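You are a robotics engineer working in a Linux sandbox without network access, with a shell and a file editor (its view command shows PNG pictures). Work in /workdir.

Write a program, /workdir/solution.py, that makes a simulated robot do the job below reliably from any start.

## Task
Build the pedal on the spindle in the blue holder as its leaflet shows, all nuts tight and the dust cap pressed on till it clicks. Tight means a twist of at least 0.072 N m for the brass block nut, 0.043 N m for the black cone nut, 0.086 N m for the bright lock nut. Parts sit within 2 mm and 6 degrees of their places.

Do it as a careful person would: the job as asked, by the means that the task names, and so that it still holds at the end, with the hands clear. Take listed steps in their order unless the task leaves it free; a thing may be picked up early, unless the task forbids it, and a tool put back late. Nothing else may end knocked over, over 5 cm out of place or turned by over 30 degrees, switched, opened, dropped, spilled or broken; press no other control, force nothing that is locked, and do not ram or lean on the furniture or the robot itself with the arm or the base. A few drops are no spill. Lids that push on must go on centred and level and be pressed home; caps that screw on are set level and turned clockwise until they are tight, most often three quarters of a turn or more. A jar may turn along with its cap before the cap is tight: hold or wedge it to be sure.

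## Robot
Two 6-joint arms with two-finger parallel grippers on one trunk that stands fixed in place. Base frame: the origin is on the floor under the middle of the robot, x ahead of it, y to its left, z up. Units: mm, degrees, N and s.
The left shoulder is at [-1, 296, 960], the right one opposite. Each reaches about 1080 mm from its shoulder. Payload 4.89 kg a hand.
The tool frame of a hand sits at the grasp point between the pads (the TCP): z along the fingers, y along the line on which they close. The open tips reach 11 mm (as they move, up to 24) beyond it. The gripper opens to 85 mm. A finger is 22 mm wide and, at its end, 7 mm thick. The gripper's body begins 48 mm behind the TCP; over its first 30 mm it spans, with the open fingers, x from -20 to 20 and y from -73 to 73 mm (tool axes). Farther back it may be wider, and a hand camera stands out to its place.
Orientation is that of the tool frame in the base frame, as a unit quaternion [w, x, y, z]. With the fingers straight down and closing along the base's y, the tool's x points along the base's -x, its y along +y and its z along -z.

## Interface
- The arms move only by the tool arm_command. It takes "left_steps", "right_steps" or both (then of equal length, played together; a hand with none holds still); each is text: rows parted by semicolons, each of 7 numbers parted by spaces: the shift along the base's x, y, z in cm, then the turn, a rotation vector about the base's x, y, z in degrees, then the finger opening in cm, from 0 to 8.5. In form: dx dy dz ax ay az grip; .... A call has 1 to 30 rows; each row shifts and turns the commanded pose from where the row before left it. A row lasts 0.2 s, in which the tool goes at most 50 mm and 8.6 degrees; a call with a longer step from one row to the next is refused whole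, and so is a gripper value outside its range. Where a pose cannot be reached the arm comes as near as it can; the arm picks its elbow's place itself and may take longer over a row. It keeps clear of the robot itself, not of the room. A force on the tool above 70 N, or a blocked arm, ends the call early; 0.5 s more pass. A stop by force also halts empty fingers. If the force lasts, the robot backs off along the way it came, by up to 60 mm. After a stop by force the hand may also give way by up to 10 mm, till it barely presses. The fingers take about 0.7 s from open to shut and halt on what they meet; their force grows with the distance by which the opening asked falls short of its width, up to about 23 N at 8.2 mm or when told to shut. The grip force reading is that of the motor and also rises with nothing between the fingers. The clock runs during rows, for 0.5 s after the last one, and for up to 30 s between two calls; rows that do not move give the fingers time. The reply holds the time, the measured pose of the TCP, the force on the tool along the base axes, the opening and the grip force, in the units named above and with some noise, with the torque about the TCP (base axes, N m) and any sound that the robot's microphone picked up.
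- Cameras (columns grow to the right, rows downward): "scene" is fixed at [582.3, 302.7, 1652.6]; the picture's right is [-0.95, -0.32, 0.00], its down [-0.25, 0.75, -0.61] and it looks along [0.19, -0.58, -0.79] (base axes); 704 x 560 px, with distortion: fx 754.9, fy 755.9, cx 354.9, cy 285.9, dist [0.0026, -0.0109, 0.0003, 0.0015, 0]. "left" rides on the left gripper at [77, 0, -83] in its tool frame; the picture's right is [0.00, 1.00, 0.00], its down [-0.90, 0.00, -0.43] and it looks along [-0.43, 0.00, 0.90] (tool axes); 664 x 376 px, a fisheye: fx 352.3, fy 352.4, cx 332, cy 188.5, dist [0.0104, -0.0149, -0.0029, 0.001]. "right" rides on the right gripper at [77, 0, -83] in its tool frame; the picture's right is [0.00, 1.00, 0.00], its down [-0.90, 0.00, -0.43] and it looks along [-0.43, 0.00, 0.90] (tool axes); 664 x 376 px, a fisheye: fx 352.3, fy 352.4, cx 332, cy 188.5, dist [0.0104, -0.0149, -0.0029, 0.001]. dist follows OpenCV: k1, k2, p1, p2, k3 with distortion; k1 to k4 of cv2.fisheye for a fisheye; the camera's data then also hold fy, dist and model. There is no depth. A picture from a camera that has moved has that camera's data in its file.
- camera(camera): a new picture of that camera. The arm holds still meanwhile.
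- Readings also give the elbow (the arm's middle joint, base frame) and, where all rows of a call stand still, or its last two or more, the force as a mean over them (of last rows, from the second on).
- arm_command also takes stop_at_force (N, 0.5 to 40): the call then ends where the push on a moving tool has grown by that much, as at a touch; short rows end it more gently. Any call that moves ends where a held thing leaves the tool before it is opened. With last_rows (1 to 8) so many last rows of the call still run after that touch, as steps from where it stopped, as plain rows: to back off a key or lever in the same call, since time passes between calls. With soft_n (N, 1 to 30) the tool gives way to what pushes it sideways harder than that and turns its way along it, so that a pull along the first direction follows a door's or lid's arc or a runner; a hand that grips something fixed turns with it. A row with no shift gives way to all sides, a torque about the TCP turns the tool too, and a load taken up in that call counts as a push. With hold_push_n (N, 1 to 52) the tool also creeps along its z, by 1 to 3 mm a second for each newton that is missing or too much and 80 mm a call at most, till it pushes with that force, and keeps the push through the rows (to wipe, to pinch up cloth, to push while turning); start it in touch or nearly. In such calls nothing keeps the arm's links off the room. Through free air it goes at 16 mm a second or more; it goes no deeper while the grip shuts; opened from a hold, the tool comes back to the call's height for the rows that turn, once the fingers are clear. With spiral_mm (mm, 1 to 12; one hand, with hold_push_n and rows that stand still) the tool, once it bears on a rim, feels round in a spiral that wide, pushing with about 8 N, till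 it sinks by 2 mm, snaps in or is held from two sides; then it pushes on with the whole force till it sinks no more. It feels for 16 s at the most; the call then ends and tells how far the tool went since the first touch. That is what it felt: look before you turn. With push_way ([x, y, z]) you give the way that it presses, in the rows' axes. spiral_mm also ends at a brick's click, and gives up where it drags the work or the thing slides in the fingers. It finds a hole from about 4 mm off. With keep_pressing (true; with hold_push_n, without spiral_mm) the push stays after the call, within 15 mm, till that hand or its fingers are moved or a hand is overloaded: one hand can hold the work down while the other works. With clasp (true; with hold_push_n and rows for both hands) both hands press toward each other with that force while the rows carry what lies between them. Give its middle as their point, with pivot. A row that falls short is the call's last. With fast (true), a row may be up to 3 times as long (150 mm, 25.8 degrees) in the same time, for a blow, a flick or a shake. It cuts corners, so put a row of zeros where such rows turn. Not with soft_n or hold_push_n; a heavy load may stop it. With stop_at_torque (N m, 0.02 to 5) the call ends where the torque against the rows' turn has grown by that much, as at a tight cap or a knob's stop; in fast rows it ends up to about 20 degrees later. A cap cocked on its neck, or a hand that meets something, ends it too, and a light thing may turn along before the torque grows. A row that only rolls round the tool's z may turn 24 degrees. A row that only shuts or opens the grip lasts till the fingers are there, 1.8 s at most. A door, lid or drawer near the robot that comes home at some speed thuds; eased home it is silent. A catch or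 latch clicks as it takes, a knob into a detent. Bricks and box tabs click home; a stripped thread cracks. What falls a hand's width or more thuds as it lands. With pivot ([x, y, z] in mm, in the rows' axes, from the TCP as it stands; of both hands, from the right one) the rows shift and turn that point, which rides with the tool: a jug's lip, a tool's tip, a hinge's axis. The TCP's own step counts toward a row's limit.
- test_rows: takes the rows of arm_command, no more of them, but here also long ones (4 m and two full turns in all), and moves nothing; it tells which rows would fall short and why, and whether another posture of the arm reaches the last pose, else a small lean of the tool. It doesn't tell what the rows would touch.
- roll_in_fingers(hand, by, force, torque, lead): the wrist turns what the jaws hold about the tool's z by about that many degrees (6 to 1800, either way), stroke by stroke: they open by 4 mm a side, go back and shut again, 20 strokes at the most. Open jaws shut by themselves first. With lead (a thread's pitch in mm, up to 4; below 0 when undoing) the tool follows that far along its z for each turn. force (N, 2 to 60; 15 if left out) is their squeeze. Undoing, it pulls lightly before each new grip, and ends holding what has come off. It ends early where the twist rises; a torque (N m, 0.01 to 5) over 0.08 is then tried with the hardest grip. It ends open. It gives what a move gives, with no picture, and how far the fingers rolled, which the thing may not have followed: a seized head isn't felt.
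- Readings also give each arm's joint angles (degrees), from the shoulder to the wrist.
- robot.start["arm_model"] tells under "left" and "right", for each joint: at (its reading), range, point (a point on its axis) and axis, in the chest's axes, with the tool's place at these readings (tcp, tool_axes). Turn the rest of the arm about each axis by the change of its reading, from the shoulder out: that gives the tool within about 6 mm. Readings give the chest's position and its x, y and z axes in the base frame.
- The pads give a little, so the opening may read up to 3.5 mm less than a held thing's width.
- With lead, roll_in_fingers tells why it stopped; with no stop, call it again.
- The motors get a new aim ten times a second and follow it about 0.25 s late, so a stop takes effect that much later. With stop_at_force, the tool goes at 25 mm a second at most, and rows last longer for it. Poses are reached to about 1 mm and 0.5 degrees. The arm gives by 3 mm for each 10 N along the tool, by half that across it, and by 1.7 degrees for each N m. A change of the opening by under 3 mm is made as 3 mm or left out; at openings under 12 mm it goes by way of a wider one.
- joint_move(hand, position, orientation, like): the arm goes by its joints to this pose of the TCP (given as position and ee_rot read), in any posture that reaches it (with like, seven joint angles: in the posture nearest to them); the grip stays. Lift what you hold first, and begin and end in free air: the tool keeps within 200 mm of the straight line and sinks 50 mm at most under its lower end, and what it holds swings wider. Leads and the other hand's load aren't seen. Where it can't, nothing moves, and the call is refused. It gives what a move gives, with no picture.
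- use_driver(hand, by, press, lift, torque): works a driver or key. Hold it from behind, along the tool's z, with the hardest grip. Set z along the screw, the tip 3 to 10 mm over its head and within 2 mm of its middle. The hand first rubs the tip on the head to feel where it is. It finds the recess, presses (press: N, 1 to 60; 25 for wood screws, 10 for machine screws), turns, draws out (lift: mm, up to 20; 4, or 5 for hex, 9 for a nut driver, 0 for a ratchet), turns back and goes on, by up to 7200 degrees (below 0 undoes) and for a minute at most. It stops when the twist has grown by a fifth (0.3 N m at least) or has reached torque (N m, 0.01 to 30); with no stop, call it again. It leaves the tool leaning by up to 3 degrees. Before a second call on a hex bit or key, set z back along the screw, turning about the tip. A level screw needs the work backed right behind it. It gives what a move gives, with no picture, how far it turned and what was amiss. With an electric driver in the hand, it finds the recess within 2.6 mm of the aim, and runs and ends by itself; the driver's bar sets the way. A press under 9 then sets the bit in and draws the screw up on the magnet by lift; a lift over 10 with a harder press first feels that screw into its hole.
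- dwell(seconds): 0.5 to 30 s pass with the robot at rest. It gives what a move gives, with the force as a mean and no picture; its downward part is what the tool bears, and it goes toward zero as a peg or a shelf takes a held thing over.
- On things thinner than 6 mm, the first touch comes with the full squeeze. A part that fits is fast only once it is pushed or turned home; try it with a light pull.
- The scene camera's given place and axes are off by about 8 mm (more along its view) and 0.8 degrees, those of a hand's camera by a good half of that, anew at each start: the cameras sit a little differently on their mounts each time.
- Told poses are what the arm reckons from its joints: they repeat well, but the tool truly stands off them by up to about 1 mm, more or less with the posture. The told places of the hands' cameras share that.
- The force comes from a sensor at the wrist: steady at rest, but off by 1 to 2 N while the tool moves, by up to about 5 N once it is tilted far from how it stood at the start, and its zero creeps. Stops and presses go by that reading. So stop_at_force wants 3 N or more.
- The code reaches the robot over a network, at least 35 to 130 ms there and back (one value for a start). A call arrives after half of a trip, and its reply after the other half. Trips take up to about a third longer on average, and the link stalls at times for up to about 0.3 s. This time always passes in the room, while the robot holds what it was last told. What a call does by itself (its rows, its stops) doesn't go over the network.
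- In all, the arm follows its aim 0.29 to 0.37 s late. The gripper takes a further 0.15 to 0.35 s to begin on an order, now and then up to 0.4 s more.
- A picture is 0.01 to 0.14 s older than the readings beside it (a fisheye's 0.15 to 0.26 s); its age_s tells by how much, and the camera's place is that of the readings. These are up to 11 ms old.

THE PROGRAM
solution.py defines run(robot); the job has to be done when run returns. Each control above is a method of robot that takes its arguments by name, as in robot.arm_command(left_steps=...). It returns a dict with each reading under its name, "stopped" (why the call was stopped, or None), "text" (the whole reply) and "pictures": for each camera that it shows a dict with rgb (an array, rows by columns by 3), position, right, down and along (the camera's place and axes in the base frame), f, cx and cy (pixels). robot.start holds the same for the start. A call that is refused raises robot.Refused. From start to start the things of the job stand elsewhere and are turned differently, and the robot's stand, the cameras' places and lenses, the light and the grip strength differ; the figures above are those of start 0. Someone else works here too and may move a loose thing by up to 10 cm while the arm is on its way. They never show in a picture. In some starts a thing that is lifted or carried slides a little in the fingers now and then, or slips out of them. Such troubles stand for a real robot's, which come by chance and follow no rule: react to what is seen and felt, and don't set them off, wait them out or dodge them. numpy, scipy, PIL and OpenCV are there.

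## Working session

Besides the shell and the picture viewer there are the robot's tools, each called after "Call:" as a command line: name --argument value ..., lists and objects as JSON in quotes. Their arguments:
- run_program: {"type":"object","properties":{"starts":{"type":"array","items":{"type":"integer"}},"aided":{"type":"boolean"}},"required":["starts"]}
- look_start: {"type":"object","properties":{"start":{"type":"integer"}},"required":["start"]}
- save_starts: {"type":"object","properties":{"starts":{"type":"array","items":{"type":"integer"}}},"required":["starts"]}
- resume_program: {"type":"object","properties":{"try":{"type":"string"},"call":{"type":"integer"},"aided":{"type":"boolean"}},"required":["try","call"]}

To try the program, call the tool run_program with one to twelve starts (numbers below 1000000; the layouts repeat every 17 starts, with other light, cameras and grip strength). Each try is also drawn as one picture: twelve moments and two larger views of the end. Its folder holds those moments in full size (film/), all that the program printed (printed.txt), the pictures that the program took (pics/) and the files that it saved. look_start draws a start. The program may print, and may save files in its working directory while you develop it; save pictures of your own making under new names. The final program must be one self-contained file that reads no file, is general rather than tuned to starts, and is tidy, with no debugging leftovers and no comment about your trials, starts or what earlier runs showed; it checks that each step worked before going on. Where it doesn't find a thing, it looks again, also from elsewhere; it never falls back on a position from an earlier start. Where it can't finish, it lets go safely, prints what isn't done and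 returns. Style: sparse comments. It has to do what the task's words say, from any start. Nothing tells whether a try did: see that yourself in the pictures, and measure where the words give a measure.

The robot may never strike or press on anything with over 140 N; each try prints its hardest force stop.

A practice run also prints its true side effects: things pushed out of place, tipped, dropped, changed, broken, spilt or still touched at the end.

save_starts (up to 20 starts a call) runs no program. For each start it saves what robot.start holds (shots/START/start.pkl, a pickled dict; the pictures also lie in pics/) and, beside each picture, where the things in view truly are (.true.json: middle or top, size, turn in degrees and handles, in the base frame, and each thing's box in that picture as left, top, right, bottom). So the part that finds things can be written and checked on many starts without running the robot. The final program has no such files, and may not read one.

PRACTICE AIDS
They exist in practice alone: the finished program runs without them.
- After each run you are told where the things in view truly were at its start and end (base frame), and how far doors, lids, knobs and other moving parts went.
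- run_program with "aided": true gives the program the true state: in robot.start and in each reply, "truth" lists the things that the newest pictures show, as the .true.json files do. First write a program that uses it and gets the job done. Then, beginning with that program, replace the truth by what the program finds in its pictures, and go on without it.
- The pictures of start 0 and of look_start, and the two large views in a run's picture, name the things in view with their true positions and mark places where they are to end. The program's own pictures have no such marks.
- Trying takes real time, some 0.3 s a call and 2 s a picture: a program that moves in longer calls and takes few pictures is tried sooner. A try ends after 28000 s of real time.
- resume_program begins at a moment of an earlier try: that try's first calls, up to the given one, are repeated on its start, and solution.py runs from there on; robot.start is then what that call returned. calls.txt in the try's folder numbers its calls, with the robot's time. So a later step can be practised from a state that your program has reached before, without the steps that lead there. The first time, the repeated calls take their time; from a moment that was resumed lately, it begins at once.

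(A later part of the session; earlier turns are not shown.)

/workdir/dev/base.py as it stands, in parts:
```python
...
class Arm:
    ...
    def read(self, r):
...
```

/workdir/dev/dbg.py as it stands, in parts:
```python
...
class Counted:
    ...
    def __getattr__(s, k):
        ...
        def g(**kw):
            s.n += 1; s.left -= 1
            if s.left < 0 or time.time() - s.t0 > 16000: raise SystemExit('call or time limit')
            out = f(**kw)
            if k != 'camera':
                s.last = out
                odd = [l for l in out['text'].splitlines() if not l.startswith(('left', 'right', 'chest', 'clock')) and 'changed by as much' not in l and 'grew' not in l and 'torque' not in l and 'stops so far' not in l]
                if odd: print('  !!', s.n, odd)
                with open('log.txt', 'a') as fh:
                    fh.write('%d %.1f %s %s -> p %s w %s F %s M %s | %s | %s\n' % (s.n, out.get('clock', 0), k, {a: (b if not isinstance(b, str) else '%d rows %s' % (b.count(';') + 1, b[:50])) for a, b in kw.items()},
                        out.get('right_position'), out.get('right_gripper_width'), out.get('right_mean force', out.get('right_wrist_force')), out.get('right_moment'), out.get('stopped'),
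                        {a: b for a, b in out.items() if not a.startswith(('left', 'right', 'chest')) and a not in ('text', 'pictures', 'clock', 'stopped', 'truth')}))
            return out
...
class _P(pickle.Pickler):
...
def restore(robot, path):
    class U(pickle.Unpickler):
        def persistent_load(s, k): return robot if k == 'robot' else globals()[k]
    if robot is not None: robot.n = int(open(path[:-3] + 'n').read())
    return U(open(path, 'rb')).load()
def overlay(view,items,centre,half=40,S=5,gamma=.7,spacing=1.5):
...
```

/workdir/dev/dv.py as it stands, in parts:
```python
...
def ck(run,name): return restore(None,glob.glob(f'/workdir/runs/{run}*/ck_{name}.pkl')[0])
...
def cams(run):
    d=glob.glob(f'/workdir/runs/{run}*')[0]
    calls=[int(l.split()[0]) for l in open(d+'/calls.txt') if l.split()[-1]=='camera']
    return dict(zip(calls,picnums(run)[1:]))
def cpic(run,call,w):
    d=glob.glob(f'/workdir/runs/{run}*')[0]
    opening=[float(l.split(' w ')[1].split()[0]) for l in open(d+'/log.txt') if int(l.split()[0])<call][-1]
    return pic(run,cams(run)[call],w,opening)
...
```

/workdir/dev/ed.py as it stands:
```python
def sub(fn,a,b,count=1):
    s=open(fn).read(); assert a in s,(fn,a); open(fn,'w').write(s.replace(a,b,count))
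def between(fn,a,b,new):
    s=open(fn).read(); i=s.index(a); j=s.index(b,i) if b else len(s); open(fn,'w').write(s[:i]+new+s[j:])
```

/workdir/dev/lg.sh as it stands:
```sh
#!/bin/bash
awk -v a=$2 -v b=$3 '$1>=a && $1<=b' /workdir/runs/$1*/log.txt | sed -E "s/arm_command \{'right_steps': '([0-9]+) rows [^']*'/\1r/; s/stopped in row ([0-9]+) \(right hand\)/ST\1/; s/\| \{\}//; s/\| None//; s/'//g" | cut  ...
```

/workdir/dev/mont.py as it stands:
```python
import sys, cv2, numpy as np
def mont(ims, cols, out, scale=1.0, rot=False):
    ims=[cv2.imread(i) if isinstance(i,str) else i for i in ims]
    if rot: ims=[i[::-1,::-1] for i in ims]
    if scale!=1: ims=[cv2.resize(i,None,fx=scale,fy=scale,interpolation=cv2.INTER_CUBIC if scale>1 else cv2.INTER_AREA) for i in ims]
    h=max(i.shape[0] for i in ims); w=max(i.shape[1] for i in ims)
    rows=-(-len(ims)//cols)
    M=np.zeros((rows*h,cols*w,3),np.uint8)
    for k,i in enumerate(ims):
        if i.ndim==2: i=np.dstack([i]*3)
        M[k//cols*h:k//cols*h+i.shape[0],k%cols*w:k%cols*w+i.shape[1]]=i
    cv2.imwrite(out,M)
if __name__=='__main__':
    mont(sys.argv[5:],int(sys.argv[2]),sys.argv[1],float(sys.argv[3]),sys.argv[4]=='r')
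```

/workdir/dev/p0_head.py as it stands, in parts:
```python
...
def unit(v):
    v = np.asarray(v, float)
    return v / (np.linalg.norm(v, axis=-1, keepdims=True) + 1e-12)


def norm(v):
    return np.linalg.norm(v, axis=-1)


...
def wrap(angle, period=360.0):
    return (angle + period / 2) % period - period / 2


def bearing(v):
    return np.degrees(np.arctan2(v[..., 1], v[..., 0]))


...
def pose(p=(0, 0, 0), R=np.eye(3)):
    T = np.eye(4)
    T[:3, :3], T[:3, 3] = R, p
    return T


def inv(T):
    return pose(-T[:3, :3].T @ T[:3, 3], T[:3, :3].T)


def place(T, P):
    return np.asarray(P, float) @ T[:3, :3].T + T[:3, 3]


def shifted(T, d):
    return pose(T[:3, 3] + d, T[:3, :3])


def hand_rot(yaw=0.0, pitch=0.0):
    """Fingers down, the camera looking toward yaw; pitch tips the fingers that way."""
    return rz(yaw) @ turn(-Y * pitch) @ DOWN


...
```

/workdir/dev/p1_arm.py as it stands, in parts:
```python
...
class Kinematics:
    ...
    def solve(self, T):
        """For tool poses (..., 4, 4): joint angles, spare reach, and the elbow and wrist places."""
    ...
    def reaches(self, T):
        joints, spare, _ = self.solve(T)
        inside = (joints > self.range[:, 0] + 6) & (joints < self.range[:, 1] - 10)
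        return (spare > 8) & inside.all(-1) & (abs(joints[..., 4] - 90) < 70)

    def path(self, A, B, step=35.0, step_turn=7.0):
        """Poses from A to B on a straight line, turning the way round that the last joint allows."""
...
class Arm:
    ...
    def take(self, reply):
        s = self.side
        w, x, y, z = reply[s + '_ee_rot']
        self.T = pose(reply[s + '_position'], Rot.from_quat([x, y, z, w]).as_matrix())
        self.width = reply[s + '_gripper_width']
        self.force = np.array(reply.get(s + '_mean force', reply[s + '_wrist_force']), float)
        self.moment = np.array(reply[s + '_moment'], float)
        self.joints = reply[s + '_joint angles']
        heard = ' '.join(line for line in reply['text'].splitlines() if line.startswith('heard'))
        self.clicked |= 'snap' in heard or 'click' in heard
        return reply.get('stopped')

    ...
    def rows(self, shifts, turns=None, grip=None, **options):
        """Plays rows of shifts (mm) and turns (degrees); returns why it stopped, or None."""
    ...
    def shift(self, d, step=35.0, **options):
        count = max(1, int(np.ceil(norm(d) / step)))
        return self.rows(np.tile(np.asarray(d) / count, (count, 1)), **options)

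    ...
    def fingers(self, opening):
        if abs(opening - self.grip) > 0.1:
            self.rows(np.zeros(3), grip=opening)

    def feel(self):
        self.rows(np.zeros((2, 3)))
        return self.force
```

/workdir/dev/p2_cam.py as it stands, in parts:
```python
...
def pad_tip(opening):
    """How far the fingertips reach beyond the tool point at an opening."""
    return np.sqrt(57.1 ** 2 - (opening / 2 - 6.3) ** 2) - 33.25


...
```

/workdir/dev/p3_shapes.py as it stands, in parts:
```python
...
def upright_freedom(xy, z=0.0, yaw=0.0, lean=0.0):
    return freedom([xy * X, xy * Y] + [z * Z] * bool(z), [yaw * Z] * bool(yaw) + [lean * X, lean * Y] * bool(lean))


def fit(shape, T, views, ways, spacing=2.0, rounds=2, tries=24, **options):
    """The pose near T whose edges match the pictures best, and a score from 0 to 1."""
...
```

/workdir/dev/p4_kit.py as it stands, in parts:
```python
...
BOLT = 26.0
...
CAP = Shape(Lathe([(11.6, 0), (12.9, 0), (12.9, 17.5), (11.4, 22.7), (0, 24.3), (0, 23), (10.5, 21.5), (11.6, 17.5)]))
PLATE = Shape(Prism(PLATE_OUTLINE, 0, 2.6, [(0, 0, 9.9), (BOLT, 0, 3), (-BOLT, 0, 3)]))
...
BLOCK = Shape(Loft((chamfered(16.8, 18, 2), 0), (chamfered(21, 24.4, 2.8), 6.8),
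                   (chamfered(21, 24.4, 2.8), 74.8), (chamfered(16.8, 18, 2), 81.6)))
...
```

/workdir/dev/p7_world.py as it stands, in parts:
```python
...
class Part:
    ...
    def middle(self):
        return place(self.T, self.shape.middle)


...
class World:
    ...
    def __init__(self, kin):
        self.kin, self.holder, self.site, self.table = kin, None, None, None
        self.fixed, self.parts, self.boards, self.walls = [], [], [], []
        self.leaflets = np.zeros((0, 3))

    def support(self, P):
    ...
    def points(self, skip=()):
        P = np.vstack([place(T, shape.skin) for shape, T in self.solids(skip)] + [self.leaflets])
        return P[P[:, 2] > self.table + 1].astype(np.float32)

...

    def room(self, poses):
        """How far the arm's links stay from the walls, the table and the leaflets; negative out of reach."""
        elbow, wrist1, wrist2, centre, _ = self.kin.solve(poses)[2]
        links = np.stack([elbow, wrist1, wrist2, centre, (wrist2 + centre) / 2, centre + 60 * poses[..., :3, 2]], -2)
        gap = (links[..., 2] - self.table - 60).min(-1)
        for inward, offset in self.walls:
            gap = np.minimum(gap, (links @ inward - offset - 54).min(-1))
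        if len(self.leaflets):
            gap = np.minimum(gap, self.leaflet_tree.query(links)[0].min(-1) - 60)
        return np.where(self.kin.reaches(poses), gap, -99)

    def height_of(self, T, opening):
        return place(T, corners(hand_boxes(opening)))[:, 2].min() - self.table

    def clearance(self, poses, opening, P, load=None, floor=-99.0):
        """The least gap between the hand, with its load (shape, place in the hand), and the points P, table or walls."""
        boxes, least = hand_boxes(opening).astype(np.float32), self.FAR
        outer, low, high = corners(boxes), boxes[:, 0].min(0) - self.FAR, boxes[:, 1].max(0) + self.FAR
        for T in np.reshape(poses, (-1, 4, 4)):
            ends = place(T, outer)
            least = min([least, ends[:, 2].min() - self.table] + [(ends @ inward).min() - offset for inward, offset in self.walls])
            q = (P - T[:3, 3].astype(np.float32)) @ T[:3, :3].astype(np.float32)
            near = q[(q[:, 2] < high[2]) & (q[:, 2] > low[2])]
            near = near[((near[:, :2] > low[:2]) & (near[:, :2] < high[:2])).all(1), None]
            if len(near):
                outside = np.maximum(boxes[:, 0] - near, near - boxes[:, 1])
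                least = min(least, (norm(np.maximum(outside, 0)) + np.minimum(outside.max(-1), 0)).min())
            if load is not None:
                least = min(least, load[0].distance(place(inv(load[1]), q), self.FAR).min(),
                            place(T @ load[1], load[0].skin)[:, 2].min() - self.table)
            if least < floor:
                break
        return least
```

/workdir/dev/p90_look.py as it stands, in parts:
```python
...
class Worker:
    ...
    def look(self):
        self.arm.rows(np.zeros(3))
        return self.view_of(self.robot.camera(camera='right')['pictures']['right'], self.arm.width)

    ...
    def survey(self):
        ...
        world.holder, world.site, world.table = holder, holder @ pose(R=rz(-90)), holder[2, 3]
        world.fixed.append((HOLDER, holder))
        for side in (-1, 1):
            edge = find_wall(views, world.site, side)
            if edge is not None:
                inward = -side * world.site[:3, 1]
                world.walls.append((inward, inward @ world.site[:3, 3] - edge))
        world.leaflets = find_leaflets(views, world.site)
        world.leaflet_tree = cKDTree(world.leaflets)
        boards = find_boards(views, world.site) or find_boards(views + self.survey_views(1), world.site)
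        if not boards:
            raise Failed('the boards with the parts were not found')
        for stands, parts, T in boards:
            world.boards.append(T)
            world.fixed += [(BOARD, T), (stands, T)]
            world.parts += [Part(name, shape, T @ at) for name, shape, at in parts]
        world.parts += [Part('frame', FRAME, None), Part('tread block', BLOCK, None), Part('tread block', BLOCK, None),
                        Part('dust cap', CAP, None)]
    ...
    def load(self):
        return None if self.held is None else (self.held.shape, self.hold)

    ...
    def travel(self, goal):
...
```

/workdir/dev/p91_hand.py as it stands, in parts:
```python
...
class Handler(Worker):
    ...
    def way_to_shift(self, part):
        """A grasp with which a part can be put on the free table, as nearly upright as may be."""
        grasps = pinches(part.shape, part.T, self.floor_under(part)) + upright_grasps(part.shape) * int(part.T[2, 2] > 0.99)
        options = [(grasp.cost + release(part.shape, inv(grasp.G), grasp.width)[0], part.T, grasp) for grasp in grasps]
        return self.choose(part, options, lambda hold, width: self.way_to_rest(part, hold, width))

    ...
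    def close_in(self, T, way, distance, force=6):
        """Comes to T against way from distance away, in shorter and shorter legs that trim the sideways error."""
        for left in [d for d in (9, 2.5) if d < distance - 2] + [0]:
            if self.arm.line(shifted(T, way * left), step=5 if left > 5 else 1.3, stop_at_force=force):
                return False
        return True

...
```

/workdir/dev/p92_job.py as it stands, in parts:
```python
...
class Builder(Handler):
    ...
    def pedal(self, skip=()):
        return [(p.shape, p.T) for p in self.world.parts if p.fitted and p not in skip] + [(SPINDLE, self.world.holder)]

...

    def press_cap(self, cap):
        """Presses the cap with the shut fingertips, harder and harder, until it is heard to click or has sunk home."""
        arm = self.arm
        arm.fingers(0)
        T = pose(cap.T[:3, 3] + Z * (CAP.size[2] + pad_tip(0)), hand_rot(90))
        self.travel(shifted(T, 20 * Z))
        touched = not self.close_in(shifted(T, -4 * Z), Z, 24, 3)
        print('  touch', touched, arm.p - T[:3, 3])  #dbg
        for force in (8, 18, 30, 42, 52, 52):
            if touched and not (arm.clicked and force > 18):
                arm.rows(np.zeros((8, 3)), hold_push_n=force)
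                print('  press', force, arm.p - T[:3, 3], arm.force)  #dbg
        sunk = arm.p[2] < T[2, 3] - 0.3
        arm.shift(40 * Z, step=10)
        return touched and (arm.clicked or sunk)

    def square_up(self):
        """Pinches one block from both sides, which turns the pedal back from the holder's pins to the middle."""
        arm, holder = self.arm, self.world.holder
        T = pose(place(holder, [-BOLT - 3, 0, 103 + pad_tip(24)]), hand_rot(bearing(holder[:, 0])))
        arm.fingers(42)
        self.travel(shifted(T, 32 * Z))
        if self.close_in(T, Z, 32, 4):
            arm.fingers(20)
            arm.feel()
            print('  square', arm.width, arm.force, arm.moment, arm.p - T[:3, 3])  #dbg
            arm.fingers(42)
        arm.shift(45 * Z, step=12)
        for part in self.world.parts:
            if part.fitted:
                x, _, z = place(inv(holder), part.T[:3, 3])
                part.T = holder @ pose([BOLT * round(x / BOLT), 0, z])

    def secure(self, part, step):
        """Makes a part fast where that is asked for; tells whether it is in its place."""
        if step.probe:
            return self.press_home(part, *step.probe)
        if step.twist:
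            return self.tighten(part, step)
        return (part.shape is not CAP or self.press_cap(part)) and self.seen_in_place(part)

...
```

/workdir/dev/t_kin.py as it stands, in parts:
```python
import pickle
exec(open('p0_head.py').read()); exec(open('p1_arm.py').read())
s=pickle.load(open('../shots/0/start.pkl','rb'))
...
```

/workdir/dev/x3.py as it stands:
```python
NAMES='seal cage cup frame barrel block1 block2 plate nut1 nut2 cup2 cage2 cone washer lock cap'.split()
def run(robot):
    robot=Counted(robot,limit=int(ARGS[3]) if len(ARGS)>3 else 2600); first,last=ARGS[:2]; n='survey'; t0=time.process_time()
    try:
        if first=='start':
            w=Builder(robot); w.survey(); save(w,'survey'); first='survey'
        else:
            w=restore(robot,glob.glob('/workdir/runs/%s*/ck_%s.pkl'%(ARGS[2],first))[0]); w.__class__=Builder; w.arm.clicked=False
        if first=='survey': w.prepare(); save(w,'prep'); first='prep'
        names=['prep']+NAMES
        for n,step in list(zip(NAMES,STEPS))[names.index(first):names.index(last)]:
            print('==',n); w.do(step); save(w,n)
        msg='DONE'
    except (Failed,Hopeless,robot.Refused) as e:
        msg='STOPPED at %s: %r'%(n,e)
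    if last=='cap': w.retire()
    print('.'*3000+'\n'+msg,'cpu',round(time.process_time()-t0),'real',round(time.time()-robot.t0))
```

View /workdir/runs/029_start22/film.png

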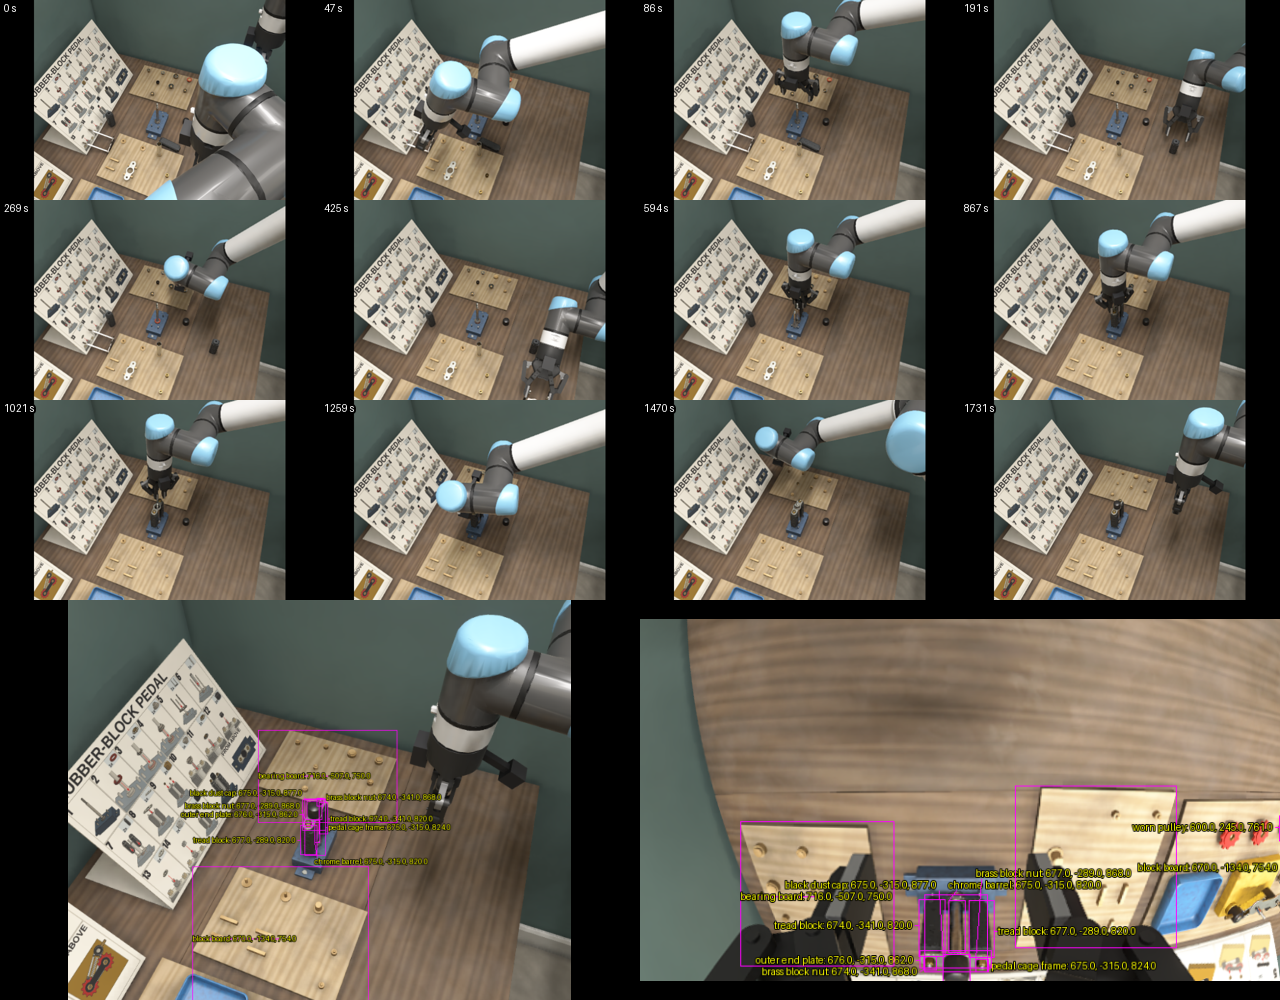

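```bash
cd /workdir; cat > dev/sm.sh <<'E'
#!/bin/bash
# short summary of the troubles in a run
for d in /workdir/runs/$1*; do echo "## $(basename $d)"; sed -E "s/,? ?'hardest press of base[^']*'//" $d/printed.txt | grep -n "Trying\|!! [0-9]* \['\|square\|drag\|may not\|lies\| set \|found\|dropped\|Stopped\|STOPPED\|Error" | grep -v "heard: snap" | cut -c1-${2:-150} | head -${3:-24}; done
E
chmod +x dev/sm.sh; sed -i "s/and 'stops so far' not in l\]/and 'stops so far' not in l and 'arm so far' not in l]/" dev/dbg.py
dev/sm.sh 029; grep -l "leant" runs/*/printed.txt
```

```text
## 029_start17
9:  !! 86 ['the right forearm leant on something, up to 32 N', 'stopped in row 3 (right hand): the arm was blocked (forearm on something outside); the
10:Trying again: the arm was stopped on its way
11:  !! 87 ['the right forearm leant on something, up to 8 N']
12:  !! 88 ['the right forearm leant on something, up to 5 N']
15:  !! 97 ['the right forearm leant on something, up to 66 N', 'stopped in row 13 (right hand): the arm was blocked; the commanded pose is now the me
16:Trying again: the arm was stopped on its way
17:  !! 98 ['the right forearm leant on something, up to 35 N']
18:  !! 99 ['the right forearm leant on something, up to 14 N']
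27:  !! 108 ['the right forearm leant on something, up to 66 N', 'stopped in row 13 (right hand): the arm was blocked (forearm on something outside); 
28:Trying again: the arm was stopped on its way
29:  !! 109 ['the right forearm leant on something, up to 33 N']
30:  !! 110 ['the right forearm leant on something, up to 24 N']
282:  set True [-0.04 -0.15  0.45] tilt 0.0 0.0
639:  square 25.6 [0.14 0.64 0.46] [-0.14  0.04  0.  ] [-0.53 -0.1  -0.26]
## 029_start18
62:   found 2 [0.4  0.69] -3.8
143:  square 25.5 [-0.24 -0.83  0.2 ] [ 0.12  0.03 -0.02] [ 0.16 -0.41  0.24]
161:   found 6 [ 0.4  -0.69] -3.0
## 029_start20
42:   found 0 [0. 0.] -3.6
65:   found 1 [0.8 0. ] -3.6
77:   found 0 [0. 0.] -3.1
148:  square 25.7 [-0.09  0.33  0.78] [-0.01  0.01  0.  ] [-0.37 -0.27  0.34]
233:  !! 905 ['heard: pop']
## 029_start22
12:  set True [ 0.15  0.24 -0.63] tilt 180.0 180.0
51:  set True [0.09 0.79 1.09] tilt 1.0 0.0
159:  square 26.0 [-0.23 -1.15  0.64] [ 0.14 -0.06 -0.04] [-0.69  0.22  0.74]
200:   found 0 [0. 0.] -3.7
## 029_start25
12:  set True [ 0.43 -0.56 -1.41] tilt 180.0 180.0
49:  set True [0.41 0.35 0.36] tilt 0.0 0.0
154:  square 26.0 [-0.17  0.66 -0.11] [-0.08 -0.02 -0.04] [-0.52 -0.3  -0.26]
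236:  !! 943 ['heard: pop']
## 029_start30
12:  set True [-0.45 -0.69 -0.76] tilt 0.0 0.0
49:  !! 227 ['the right wrist leant on something, up to 74 N', 'stopped in row 19 (right hand): the arm was blocked (hand on something outside); the c
50:  set True [5.85 1.52 0.3 ] tilt 15.0 15.0
51:  !! 228 ['the right wrist leant on something, up to 8 N']
52:  !! 229 ['the right wrist leant on something, up to 6 N']
145:Trying again: the tread block has left the fingers
242:   found 7 [1.6 0. ] -3.0
290:   found 2 [0.4  0.69] -3.7
616:  square 25.9 [ 0.87  0.09 -0.24] [ 0.05  0.18 -0.02] [-0.12 -0.21  0.64]
runs/029_start17/printed.txt
runs/029_start30/printed.txt
```

```bash
cd /workdir; dev/lg.sh 029_start17 84 87 330; dev/lg.sh 029_start17 96 97 330; dev/lg.sh 029_start17 107 108 330; sed -n '5,8p;13,14p;24,25p;31,33p' runs/029_start17/printed.txt | cut -c1-170; echo; dev/lg.sh 029_start30 225 228 330; sed -n 43,56p runs/029_start30/printed.txt | cut -c1-170; ls runs/029_start17/film runs/029_start30/film
```

```text
85 126.4 1r} -> p [965.8, -120.7, 836.4] w 35.2 F [0.36, 0.18, 0.3] M [-0.03, 0.07, -0.03]  
86 127.8 3r} -> p [988.3, -118.7, 827.6] w 35.2 F [0.0, -0.1, 0.2] M [0.03, 0.07, 0.0] | ST3: the arm was blocked (forearm on something outside); the commanded pose is now the measured one | {the right forearm leant on something, up to 32 N: , stops so far: 1, stopped in row 3 (right hand): the arm was blocked (forearm on someth
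87 128.9 2r} -> p [988.3, -118.7, 827.5] w 35.2 F [-0.21, -0.1, 0.45] M [0.04, 0.09, 0.02]  | {the right forearm leant on something, up to 8 N: , stops so far: 1}
96 145.9 1r} -> p [978.8, -139.2, 837.2] w 35.2 F [0.32, 1.91, 1.08] M [-0.29, 0.11, -0.01]  | {stops so far: 1}
97 149.3 13r} -> p [995.4, -123.9, 837.1] w 35.2 F [0.6, 0.5, 0.4] M [-0.03, 0.14, -0.04] | ST13: the arm was blocked; the commanded pose is now the measured one | {the right forearm leant on something, up to 66 N: , hardest press of base, trunk or arm so far: 58 N, stops so far: 2, stopped in row 13 (right hand): the arm was bl
107 167.2 1r} -> p [978.7, -140.4, 836.9] w 35.2 F [1.45, 2.3, 0.93] M [-0.34, 0.22, 0.01]  | {hardest press of base, trunk or arm so far: 58 N, stops so far: 2}
108 170.5 13r} -> p [994.3, -124.5, 835.5] w 35.2 F [2.1, 0.6, 0.3] M [-0.03, 0.23, -0.04] | ST13: the arm was blocked (forearm on something outside); the commanded pose is now the measured one | {the right forearm leant on something, up to 66 N: , hardest press of base, trunk or arm so far: 60 N, stops so far: 3, stopped in row
CK survey call 77 92.6
  choose tread block 3648 (3.5, 24.6, 'pitch', 122, 'on pad', array([ 14.6,  -0. , -18.1]), -5, 34.6, array([0., 0., 1.]))
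  inspect tread block [ 989.33 -118.13  761.55] [-0.16  0.4   0.01] tilt 73.7 [0.53] 0.53
  choose tread block 3632 (3.5, 24.6, 'pitch', 122, 'on pad', array([ 14.6,  -0. , -18. ]), -5, 34.6, array([0., 0., 1.]))
  inspect tread block [ 988.98 -118.21  761.9 ] [-0.35 -0.08  0.35] tilt 73.7 [0.56] 0.56
  choose tread block 3656 (3.5, 24.6, 'pitch', 122, 'on pad', array([ 14.6,  -0. , -18. ]), -5, 34.6, array([0., 0., 1.]))
  inspect tread block [ 989.26 -118.22  761.73] [ 0.28 -0.01 -0.17] tilt 73.6 [0.54] 0.54
  choose tread block 3636 (3.5, 24.6, 'pitch', 122, 'on pad', array([ 14.7,  -0. , -18. ]), -5, 34.6, array([0., 0., 1.]))
CK prep call 110 176.0
== seal
  choose dust seal 312 (0.8, 22, 'pitch', -35, 'on pad', array([-7.5, -0. , -2.4]), 88, 32, array([0., 0., 1.]))

226 394.2 4r, stop_at_force: 3} -> p [410.5, -130.0, 783.1] w 57.3 F [2.6, -4.9, 0.6] M [0.23, 0.01, -0.64]  
227 398.5 20r, stop_at_force: 3} -> p [416.2, -128.5, 769.3] w 57.3 F [1.6, -4.3, 1.7] M [0.23, 0.08, -0.62] | ST19: the arm was blocked (hand on something outside); the commanded pose is now the measured one | {the right wrist leant on something, up to 74 N: , hardest press of base, trunk or arm so far: 73 N, stops so far: 1, s
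228 399.8 1r} -> p [416.6, -128.3, 768.9] w 65.3 F [2.15, -4.46, 1.25] M [0.22, 0.05, -0.6]  | {the right wrist leant on something, up to 8 N: , hardest press of base, trunk or arm so far: 73 N, stops so far: 1}
  inspect frame [836.45 -90.66 752.79] [-0.53  0.5   0.49] tilt 102.5 [0.54] 0.54
  choose frame 146 None
  choose frame 2102 (9.1, 57.6, 'pitch', -80, 'on pad', array([ 25.4,   0. , -13.3]), 168, 67.6, array([0., 0., 1.]))
  pre frame [ 0.09 -0.21  0.  ] 0.57
  width 57.3 57.6 [ 0.09 -0.3   0.47] [ 0.71 -1.79  0.54]
  inhand [-0.08  0.08 -0.  ] [ 0. -0.] 0.55 [0.21 0.12 0.89] [-0.  0.] 0.58
  !! 227 ['the right wrist leant on something, up to 74 N', 'hardest press of base, trunk or arm so far: 73 N', 'stopped in row 19 (right hand): the arm was blocked (hand
  set True [5.85 1.52 0.3 ] tilt 15.0 15.0
  !! 228 ['the right wrist leant on something, up to 8 N', 'hardest press of base, trunk or arm so far: 73 N']
  !! 229 ['the right wrist leant on something, up to 6 N', 'hardest press of base, trunk or arm so far: 73 N']
  !! 230 ['hardest press of base, trunk or arm so far: 73 N']
  !! 231 ['hardest press of base, trunk or arm so far: 73 N']
  !! 232 ['hardest press of base, trunk or arm so far: 73 N']
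  !! 234 ['hardest press of base, trunk or arm so far: 73 N']
runs/029_start17/film:
00_0s.png
01_44s.png
02_114s.png
03_163s.png
04_256s.png
05_397s.png
06_615s.png
07_798s.png
08_983s.png
09_1153s.png
10_1420s.png
11_1666s.png

runs/029_start30/film:
00_0s.png
01_44s.png
02_114s.png
03_166s.png
04_265s.png
05_420s.png
06_642s.png
07_838s.png
08_1036s.png
09_1214s.png
10_1500s.png
11_1791s.png
```

```bash
cd /workdir/dev; cat > t_b.py <<'E'
from dv import *
import builtins
P=builtins.print
for run,ckn,p,R in (('029_start17','survey',[988.3,-118.7,827.6],hand_rot(-5,48)),('029_start17','survey',[995,-124,837],hand_rot(-5,48))):
    w=ck(run,ckn); T=pose(p,R); j,sp,L=w.arm.kin.solve(T)
    P(j.round(),sp.round(),*[l.round() for l in L[:4]],'room',w.world.room(T).round(),'holder',w.world.holder[:3,3].round())
k=w.arm.kin; P(k.upper,k.fore,k.offset,k.fore_offset,k.link,k.hand)
E
python t_b.py; grep -n "def cams" -A12 dv.py; python - <<'E'
import pickle
s=pickle.load(open('/workdir/shots/0/start.pkl','rb'))
import numpy as np
m=s['arm_model']['right']; print(np.round(m['point']), np.round(m['axis'],2), m['at'], m['tcp'])
E
```

```text
[ 13.  68.  52. 167. 104.  13.] 82.0 [ 443. -321. 1116.] [ 772. -243.  917.] [ 742. -119.  917.] [ 809. -103.  990.] room 117.0 holder [ 825. -265.  740.]
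[ 13.  68.  51. 166. 103.  12.] 79.0 [ 443. -324. 1117.] [ 777. -248.  926.] [ 749. -124.  926.] [ 816. -108.  999.] room 126.0 holder [ 825. -265.  740.]
424.9732999341908 391.98833356058907 134.03363003822278 7.041627592724132 100.05566 242.10003518648418
76:def cams(run):
77-    d=glob.glob(f'/workdir/runs/{run}*')[0]
78-    calls=[int(l.split()[0]) for l in open(d+'/calls.txt') if l.split()[-1]=='camera']
79-    return dict(zip(calls,picnums(run)[1:]))
80-def cpic(run,call,w):
81-    d=glob.glob(f'/workdir/runs/{run}*')[0]
82-    opening=[float(l.split(' w ')[1].split()[0]) for l in open(d+'/log.txt') if int(l.split()[0])<call][-1]
83-    return pic(run,cams(run)[call],w,opening)
84-def history(run,w,point,lo=0,hi=9999,size=22,out='/workdir/pics/m.png',most=40,cols=8,items=()):
85-    ims=[]
86-    for c in cams(run):
87-        if lo<=c<=hi:
88-            v=cpic(run,c,w)
[[  60. -420.    0.]
 [ 110. -291.    0.]
 [ 110. -291.    0.]
 [-116. -344.  379.]
 [ 249. -486.  392.]
 [ 295. -368.  392.]
 [ 388. -404.  292.]] [[ 0.    0.    1.  ]
 [ 0.36  0.93  0.  ]
 [ 0.    0.    0.  ]
 [ 0.36  0.93  0.  ]
 [-0.36 -0.93  0.  ]
 [-0.93  0.36  0.  ]
 [-0.    0.   -1.  ]] [-21.27, -26.8, 0.0, 114.91, 88.09, 89.98, -21.29] [388.3, -403.9, 150.2]
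```

View /workdir/runs/029_start17/film/03_163s.png

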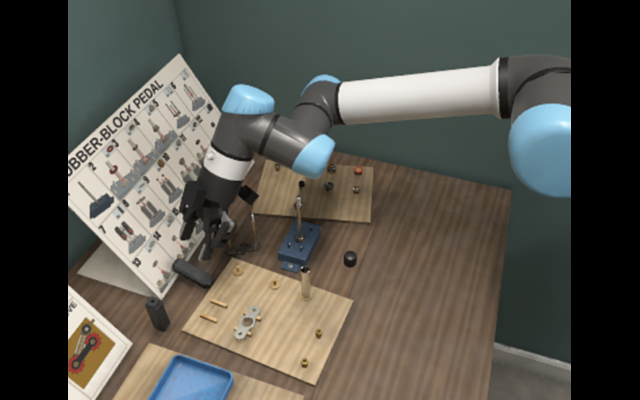

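```bash
cd /workdir/dev; cat > t_b.py <<'E'
from dv import *
import builtins
P=builtins.print
builtins.print=lambda *a,**k: None
def rep(w,T):
    j,sp,L=w.arm.kin.solve(T)
    P('tcp',T[:3,3].round(),'z',T[:3,2].round(2),'x',T[:3,0].round(2),j.round(),*[l.round() for l in L[:4]],'room',w.world.room(T).round())
w=ck('029_start17','prep')
part=[p for p in w.world.parts if p.shape is BLOCK and p.T[2,2]<.9][0]
g,o,way=w.way_to_shift(part); T=part.T@g.G
rep(w,T); rep(w,shifted(T,45*Z)); rep(w,pose([995.4,-123.9,837.1],T[:3,:3]))
for c in (84,95): rep(w,cpic('029_start17',c,w).tool)
w=ck('029_start30','cup')
c=max(c for c in cams('029_start30') if c<227); T=cpic('029_start30',c,w).tool; rep(w,T); rep(w,pose([416.2,-128.5,769.3],T[:3,:3])); P(w.world.table,w.world.holder[:3,3])
E
python t_b.py; sed -n 84,87p ../runs/029_start17/calls.txt | cut -c1-200
```

```text
tcp [ 995. -119.  776.] z [ 0.74 -0.05 -0.67] x [-0.67  0.08 -0.74] [ 13.  74.  49. 170. 102.  13.] [ 456. -321. 1078.] [ 777. -246.  865.] [ 749. -123.  865.] [ 815. -107.  938.] room 65.0
tcp [ 995. -119.  821.] z [ 0.74 -0.05 -0.67] x [-0.67  0.08 -0.74] [ 13.  70.  50. 167. 102.  13.] [ 447. -323. 1107.] [ 777. -246.  910.] [ 749. -123.  910.] [ 815. -107.  983.] room 110.0
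tcp [ 995. -124.  837.] z [ 0.74 -0.05 -0.67] x [-0.67  0.08 -0.74] [ 13.  68.  51. 166. 102.  13.] [ 443. -326. 1118.] [ 777. -251.  926.] [ 749. -127.  926.] [ 816. -112.  999.] room 126.0
tcp [ 965. -120.  836.] z [ 0.53 -0.   -0.85] x [-0.85  0.01 -0.53] [ 12.  63.  51. 146.  96.  11.] [ 430. -335. 1151.] [ 779. -262.  989.] [ 753. -137.  989.] [ 837. -120. 1042.] room 189.0
tcp [ 979. -139.  837.] z [ 0.27  0.46 -0.85] x [-0.42 -0.74 -0.53] [  2.  67.  40. 126.  64. -53.] [ 450. -396. 1126.] [ 825. -380. 1011.] [ 819. -254. 1011.] [ 914. -250. 1043.] room 133.0
tcp [ 412. -131.  795.] z [-0.91 -0.   -0.41] x [-0.41  0.    0.91] [15. 46. 88. 69. 77.  6.] [ 353. -335. 1257.] [ 625. -264.  984.] [ 593. -141.  984.] [ 633. -130.  893.] room 69.0
tcp [ 416. -128.  769.] z [-0.91 -0.   -0.41] x [-0.41  0.    0.91] [15. 49. 87. 71. 77.  6.] [ 367. -331. 1241.] [ 630. -261.  958.] [ 597. -139.  958.] [ 637. -128.  867.] room 43.0
740.1986123517672 [ 624.71 -264.79  740.2 ]
84 122.2 s camera
85 126.4 s arm_command
86 127.8 s arm_command
87 128.9 s arm_command
```

```bash
cd /workdir; for s in 20 25 22; do echo "# $s"; sed -n '/== cap/,$p' runs/029_start$s/printed.txt | grep -v '^\.\.\.' | cut -c1-150 | tail -n +4; done; dev/lg.sh 029_start20 898 907 200
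```

```text
# 20
  pre dust cap [-0.2  0.1  0. ] 0.65
  width 26.4 25.8 [-0.21  0.44  0.33] [ 1.5  -0.01  1.27]
  inhand [ 0.25 -0.09  0.  ] [-0.8  0. ] 0.58 [ 1.08 -0.02 -1.12] [-0.3  0. ] 0.58
  rod 28 [0.43 0.79] 0.62
  lower 125.7 end 126.0 [-0.02  0.04] [ 0.9 -0.6  3.8]
  touch True [0.29 0.14 0.5 ]
  press 8 [0.49 0.04 0.2 ] [-0.07 -0.36  7.37]
  press 18 [ 0.59 -0.06 -0.  ] [-2.18 -0.42 16.54]
  !! 904 ['heard: snap']
  press 30 [-0.11 -0.56 -1.  ] [-5.64 -0.27 27.59]
  !! 905 ['heard: pop']
  seat dust cap [ 0.28 -0.48 -0.92] 0.0 0.58
CK cap call 912 1488.6
DONE cpu 65 real 2344
# 25
  pre dust cap [ 0.26 -0.36  0.  ] 0.67
  width 25.6 25.8 [ 0.08  0.09 -0.17] [-0.4   0.59  0.18]
  inhand [0.69 0.03 0.  ] [0.4 0. ] 0.65 [0.56 0.03 0.18] [0.3 0. ] 0.64
  rod 28 [-0.54  0.59] 0.66
  lower 125.9 end 126.0 [0.4  0.03] [0.4 0.2 0.7]
  touch True [-0.08 -0.39  0.6 ]
  press 8 [ 0.42 -0.39  0.3 ] [-1.2   0.29  7.49]
  press 18 [ 0.42 -0.19 -0.1 ] [-1.36 -0.23 16.64]
  !! 942 ['heard: snap']
  press 30 [ 0.52 -0.19 -0.5 ] [-4.27 -0.16 28.34]
  !! 943 ['heard: pop']
  seat dust cap [ 0.57 -0.25  0.17] 0.0 0.57
CK cap call 950 1652.3
DONE cpu 102 real 2255
# 22
  pre dust cap [ 0.27 -0.13  0.  ] 0.7
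  width 25.5 25.8 [-0.35  0.23  0.73] [-0.71 -1.69  0.98]
  inhand [ 0.19 -0.01  0.  ] [ 0.5 -0. ] 0.59 [ 0.24 -0.01 -0.07] [ 0.5 -0. ] 0.59
  rod 28 [0.2  0.91] 0.74
  lower 125.6 end 126.0 [ 0.12 -0.09] [-0.3 -1.8  1.4]
  touch True [-0.18 -0.39  0.5 ]
  press 8 [-0.08 -0.49  0.3 ] [-1.67 -1.48  6.89]
  press 18 [-0.28 -0.39 -0.1 ] [-3.66 -1.71 16.41]
  !! 982 ['heard: snap']
  press 30 [-0.58 -0.69 -1.6 ] [-6.56 -2.01 27.49]
  seat dust cap [ 0.15 -0.9  -1.32] 0.0 0.64
CK cap call 990 1727.0
DONE cpu 96 real 2292
898 1466.8 1r} -> p [724.6, -362.2, 931.3] w 0.0 F [0.49, 0.41, 0.2] M [-0.04, 0.1, 0.0]  
899 1467.8 1r} -> p [725.1, -363.4, 933.1] w 0.0 F [0.9, 0.1, 0.1] M [-0.01, 0.14, -0.01]  
900 1469.2 3r, stop_at_force: 3} -> p [725.0, -363.4, 919.2] w 0.0 F [1.0, -0.1, 1.0] M [0.02, 0.16, 0.03]  
901 1471.0 6r, stop_at_force: 3} -> p [725.3, -363.3, 914.3] w 0.0 F [0.9, -0.1, 1.2] M [0.01, 0.15, 0.03] | ST6: the force on the tool changed by as much as was asked; the commanded pose now lies on 
902 1473.3 8r, hold_push_n: 8} -> p [725.5, -363.4, 914.0] w 0.0 F [-0.07, -0.36, 7.37] M [0.01, 0.2, 0.02]  
903 1475.6 8r, hold_push_n: 18} -> p [725.6, -363.5, 913.8] w 0.0 F [-2.18, -0.42, 16.54] M [0.03, 0.22, 0.02]  
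904 1478.0 8r, hold_push_n: 30} -> p [724.9, -364.0, 912.8] w 0.0 F [-5.64, -0.27, 27.59] M [-0.09, 0.29, 0.02]  | {heard: snap}
905 1479.5 4r} -> p [725.0, -363.6, 938.7] w 0.0 F [0.3, -0.1, -0.3] M [0.02, 0.07, -0.01]  | {heard: pop}
906 1481.2 1r} -> p [725.0, -363.6, 938.8] w 60.9 F [0.25, -0.18, -0.35] M [0.01, 0.03, -0.01]  
907 1484.0 10r} -> p [732.8, -356.4, 968.3] w 60.9 F [0.0, 0.1, -0.8] M [-0.02, -0.01, -0.04]  
```

```bash
cd /workdir/dev; cat > t_b.py <<'E'
from dv import *
import builtins
P=builtins.print
for run in ('029_start22','029_start25'):
    w=ck(run,'cap'); plate=w.part('end plate',True); h=w.world.holder
    d=glob.glob(f'/workdir/runs/{run}*')[0]
    P(run,{n:int(open(d+f'/ck_{n}.n').read()) for n in ('plate','nut1','nut2','cup2','cage2','cone','washer','lock')},'holder yaw',bearing(h[:,0]).round(1))
    out=[]
    for c in cams(run):
        if c>int(open(d+'/ck_plate.n').read()):
            v=cpic(run,c,w)
            if norm(v.eye-plate.middle)<170:
                T,s=fit(PLATE,plate.T,[v],upright_freedom(1,0,2.5),1.1)
                if s>.3: out.append('%d:%.1f'%(c,wrap(bearing(T[:,0])-90,180)))
    P(' '.join(out))
E
python t_b.py
```

```text
029_start22 {'plate': 398, 'nut1': 502, 'nut2': 623, 'cup2': 661, 'cage2': 690, 'cone': 786, 'washer': 818, 'lock': 945} holder yaw 90.0
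421:-0.0 426:-0.1 435:-0.4 451:-0.2 474:-0.9 491:-1.6 525:-3.1 578:-1.6 595:-2.6 613:-3.4 643:-3.2 681:-2.4 710:-3.2 715:-3.3 724:-3.3 738:-3.3 759:-3.4 776:-3.3 809:0.3 841:-3.4 888:-3.3 897:-3.3 915:-3.3 933:-3.3 966:-3.2 972:-3.0
029_start25 {'plate': 391, 'nut1': 496, 'nut2': 600, 'cup2': 638, 'cage2': 667, 'cone': 763, 'washer': 792, 'lock': 905} holder yaw 90.0
414:1.3 419:0.8 428:0.4 444:-0.1 467:-0.5 485:-0.4 510:-0.9 519:-2.3 524:-2.4 533:-2.3 549:-1.7 572:-1.8 589:-2.6 620:-3.1 642:-3.2 652:-2.3 658:-1.0 681:-3.9 687:-0.2 692:-2.9 701:-2.8 715:-2.9 736:-2.7 753:-2.9 777:-3.2 783:-2.6 806:-2.6 815:-2.0 820:-2.9 829:-2.9 843:-2.8 862:-2.8 872:-3.1 890:-2.7 909:-0.9 912:-3.0 916:-2.4 926:-2.9 932:-4.1
```

```bash
cd /workdir/dev; cat > /tmp/e.py <<'E'
import sys; sys.path.insert(0,'/workdir/dev')
from ed import *
f='p7_world.py'
between(f,"    def room(self, poses):","    def height_of(",'''    def tree(self):
        """A search tree of the points of all things, built anew when a part has moved."""
        key = tuple(np.round(p.middle / 2).tobytes() for p in self.parts if p.T is not None), len(self.leaflets)
        if key != self.tree_key:
            self.tree_key, self.last_tree = key, cKDTree(self.points()[::2])
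        return self.last_tree

    def room(self, poses):
        """How far the arm's links stay from the walls, the table and the things on it; negative out of reach."""
        elbow, wrist1, wrist2, centre, _ = self.kin.solve(poses)[2]
        fore, along = unit(elbow - wrist1), poses[..., :3, 2]
        links = np.stack([elbow, wrist1, wrist2, centre, (wrist1 + wrist2) / 2, (wrist2 + centre) / 2, centre + 60 * along,
                          wrist1 + 70 * fore, wrist1 + 140 * fore, wrist1 + 210 * fore], -2)
        radii = np.array([66, 68, 66, 64, 54, 52, 52, 56, 56, 56])
        gap = np.minimum(links[..., 2] - self.table, self.tree().query(links, distance_upper_bound=110)[0]) - radii
        for inward, offset in self.walls:
            gap = np.minimum(gap, links @ inward - offset - 54)
        return np.where(self.kin.reaches(poses), gap.min(-1), -99)

''')
between(f,"    def height_of(","    def clearance(","")
sub(f,"        self.leaflets = np.zeros((0, 3))\n","        self.leaflets, self.tree_key, self.last_tree = np.zeros((0, 3)), None, None\n")
sub('p90_look.py',"        world.leaflet_tree = cKDTree(world.leaflets)\n","")
sub('p1_arm.py',"        self.clicked |= 'snap' in heard or 'click' in heard\n","        self.clicked = (self.clicked or 'snap' in heard or 'click' in heard) and 'pop' not in heard\n")
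f='p92_job.py'
between(f,"    def press_cap(","    def secure(",'''    def press_cap(self, cap):
        """Presses the cap with the shut fingertips, on past its click; tells whether it stays home once they lift."""
        arm = self.arm
        arm.fingers(0)
        T = pose(cap.T[:3, 3] + Z * (CAP.size[2] + pad_tip(0)), hand_rot(90))
        self.travel(shifted(T, 20 * Z))
        tops, home = [], False
        for attempt in range(4):
            if self.close_in(shifted(T, -5 * Z), Z, arm.p[2] - T[2, 3] + 5, 3):
                break
            tops.append(arm.p[2] - T[2, 3])
            print('  touch', arm.p - T[:3, 3], arm.clicked)  #dbg
            home = attempt > 0 and (arm.clicked or tops[-1] < min(tops[0] - 1, -0.5))
            if home:
                break
            past_click = 0
            for force in (8, 18, 30, 42, 52, 52, 52):
                arm.rows(np.zeros((8, 3)), hold_push_n=force)
                print('  press', force, arm.p - T[:3, 3], arm.force)  #dbg
                past_click += arm.clicked and force > 18
                if past_click > 1 + attempt:
                    break
            arm.shift(12 * Z, step=2)
            arm.feel()
        arm.shift(40 * Z, step=10)
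        return home

    def square_up(self):
        """Turns the pedal, by one of its blocks, back from the holder's pins to the middle."""
        arm, holder, plate = self.arm, self.world.holder, self.part('end plate', True)
        T = holder @ pose([-BOLT - 3, 0, 103 + pad_tip(24)], hand_rot(0))
        arm.fingers(42)
        for _ in range(4):
            self.travel(shifted(T, 32 * Z))
            found, score = fit(PLATE, plate.T, [self.look()], upright_freedom(1, 0, 2.5), 1.1, others=self.pedal([plate]))
            askew = wrap(bearing(found[:, 0]) - bearing(holder[:, 0]), 180)
            print('  square', round(askew, 1), round(score, 2))  #dbg
            if score < 0.35 or abs(askew) < 1.2 or not self.close_in(T, Z, 32, 4):
                break
            arm.fingers(20)
            arm.shift(holder[:3, 1] * BOLT * np.radians(askew), step=0.5, stop_at_force=4)
            print('   turned', arm.width, arm.force, arm.p - T[:3, 3])  #dbg
            arm.fingers(42)
            arm.shift(32 * Z, step=12)
        self.travel(shifted(T, 45 * Z))
        for part in self.world.parts:
            if part.fitted:
                x, _, z = place(inv(holder), part.T[:3, 3])
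                part.T = holder @ pose([BOLT * round(x / BOLT), 0, z])

''')
sub('dbg.py',"    return U(open(path, 'rb')).load()","    w = U(open(path, 'rb')).load(); w.world.tree_key = None\n    return w")
E
python /tmp/e.py; grep -n "height_of\|leaflet_tree" p*.py; python mk.py x3.py lock cap 029_start25; sed -i "s/print('.'\*3000+/print('.'*1500+/" x3.py; cat ../runs/029_start25/ck_lock.n ../runs/029_start22/ck_nut2.n
```

```text
905623
```

Call:
resume_program --try "029_start25" --call 905

```text
start 25: the program ran to its end; ended at 1663 s after 51 calls; force stops 0; side effects: none; picture: runs/030_start25/film.png
truly, at the start (base frame, mm): dust seal middle [634.0, -627.0, 759.0], turned -77.0 degrees; ball cage middle [619.0, -563.0, 759.0], turned -77.0 degrees; ball cage middle [726.0, -472.0, 759.0], turned -77.0 degrees; pedal cup middle [695.0, -613.0, 762.0], turned -77.0 degrees; pedal cup middle [680.0, -549.0, 758.0], turned -77.0 degrees; pedal cage frame middle [679.0, -301.0, 764.0], turned -128.0 degrees; chrome barrel middle [701.0, -246.0, 792.0], turned -90.0 degrees; tread block middle [837.0, -318.0, 781.0], turned -170.0 degrees; tread block middle [936.0, -104.0, 752.0], turned -81.0 degrees; outer end plate middle [772.0, -150.0, 759.0], turned -90.0 degrees; spindle washer middle [755.0, -599.0, 758.0], turned -77.0 degrees; brass block nut middle [647.0, -119.0, 761.0], turned -90.0 degrees; brass block nut middle [646.0, -179.0, 761.0], turned -90.0 degrees; black cone nut middle [741.0, -535.0, 761.0], turned -77.0 degrees; bright lock nut middle [816.0, -575.0, 760.0], turned -77.0 degrees; black dust cap middle [770.0, -274.0, 761.0], turned -164.0 degrees
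truly, at the end (base frame, mm): dust seal middle [725.0, -365.0, 772.0], turned -73.0 degrees; ball cage middle [725.0, -365.0, 776.0], turned -53.0 degrees; pedal cup middle [725.0, -365.0, 779.0], turned -80.0 degrees; pedal cup middle [725.0, -365.0, 860.0], turned -74.0 degrees; pedal cage frame middle [725.0, -365.0, 824.0], turned 88.0 degrees; chrome barrel middle [725.0, -365.0, 819.0], turned -93.0 degrees; tread block middle [726.0, -340.0, 820.0], turned -93.0 degrees; tread block middle [724.0, -391.0, 820.0], turned 86.0 degrees; outer end plate middle [725.0, -365.0, 862.0], turned -93.0 degrees; brass block nut middle [726.0, -339.0, 868.0], turned 63.0 degrees; brass block nut middle [724.0, -391.0, 868.0], turned -108.0 degrees; black cone nut middle [725.0, -365.0, 871.0], turned -90.0 degrees; bright lock nut middle [725.0, -365.0, 880.0], turned -75.0 degrees; black dust cap middle [725.0, -365.0, 878.0], turned -165.0 degrees; bearing board middle [711.0, -542.0, 750.0], turned -77.0 degrees; block board middle [746.0, -185.0, 754.0], turned -90.0 degrees
.......................................................................................................................................................................................................................................................................................................................................................................................................................................................................................................................................................................................................................................................................................................................................................................................................................................................................................................................................................................................................................................................................................................................................................................................................................................................................................................................................................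.......................................................................................................................................................................................................................................................................................................................................................................................................................................................................................................................................................................................................................................................................................................................................................................................................................................................................................................................................................................................................................................................................................................................................................................................................................
DONE cpu 10 real 167
```

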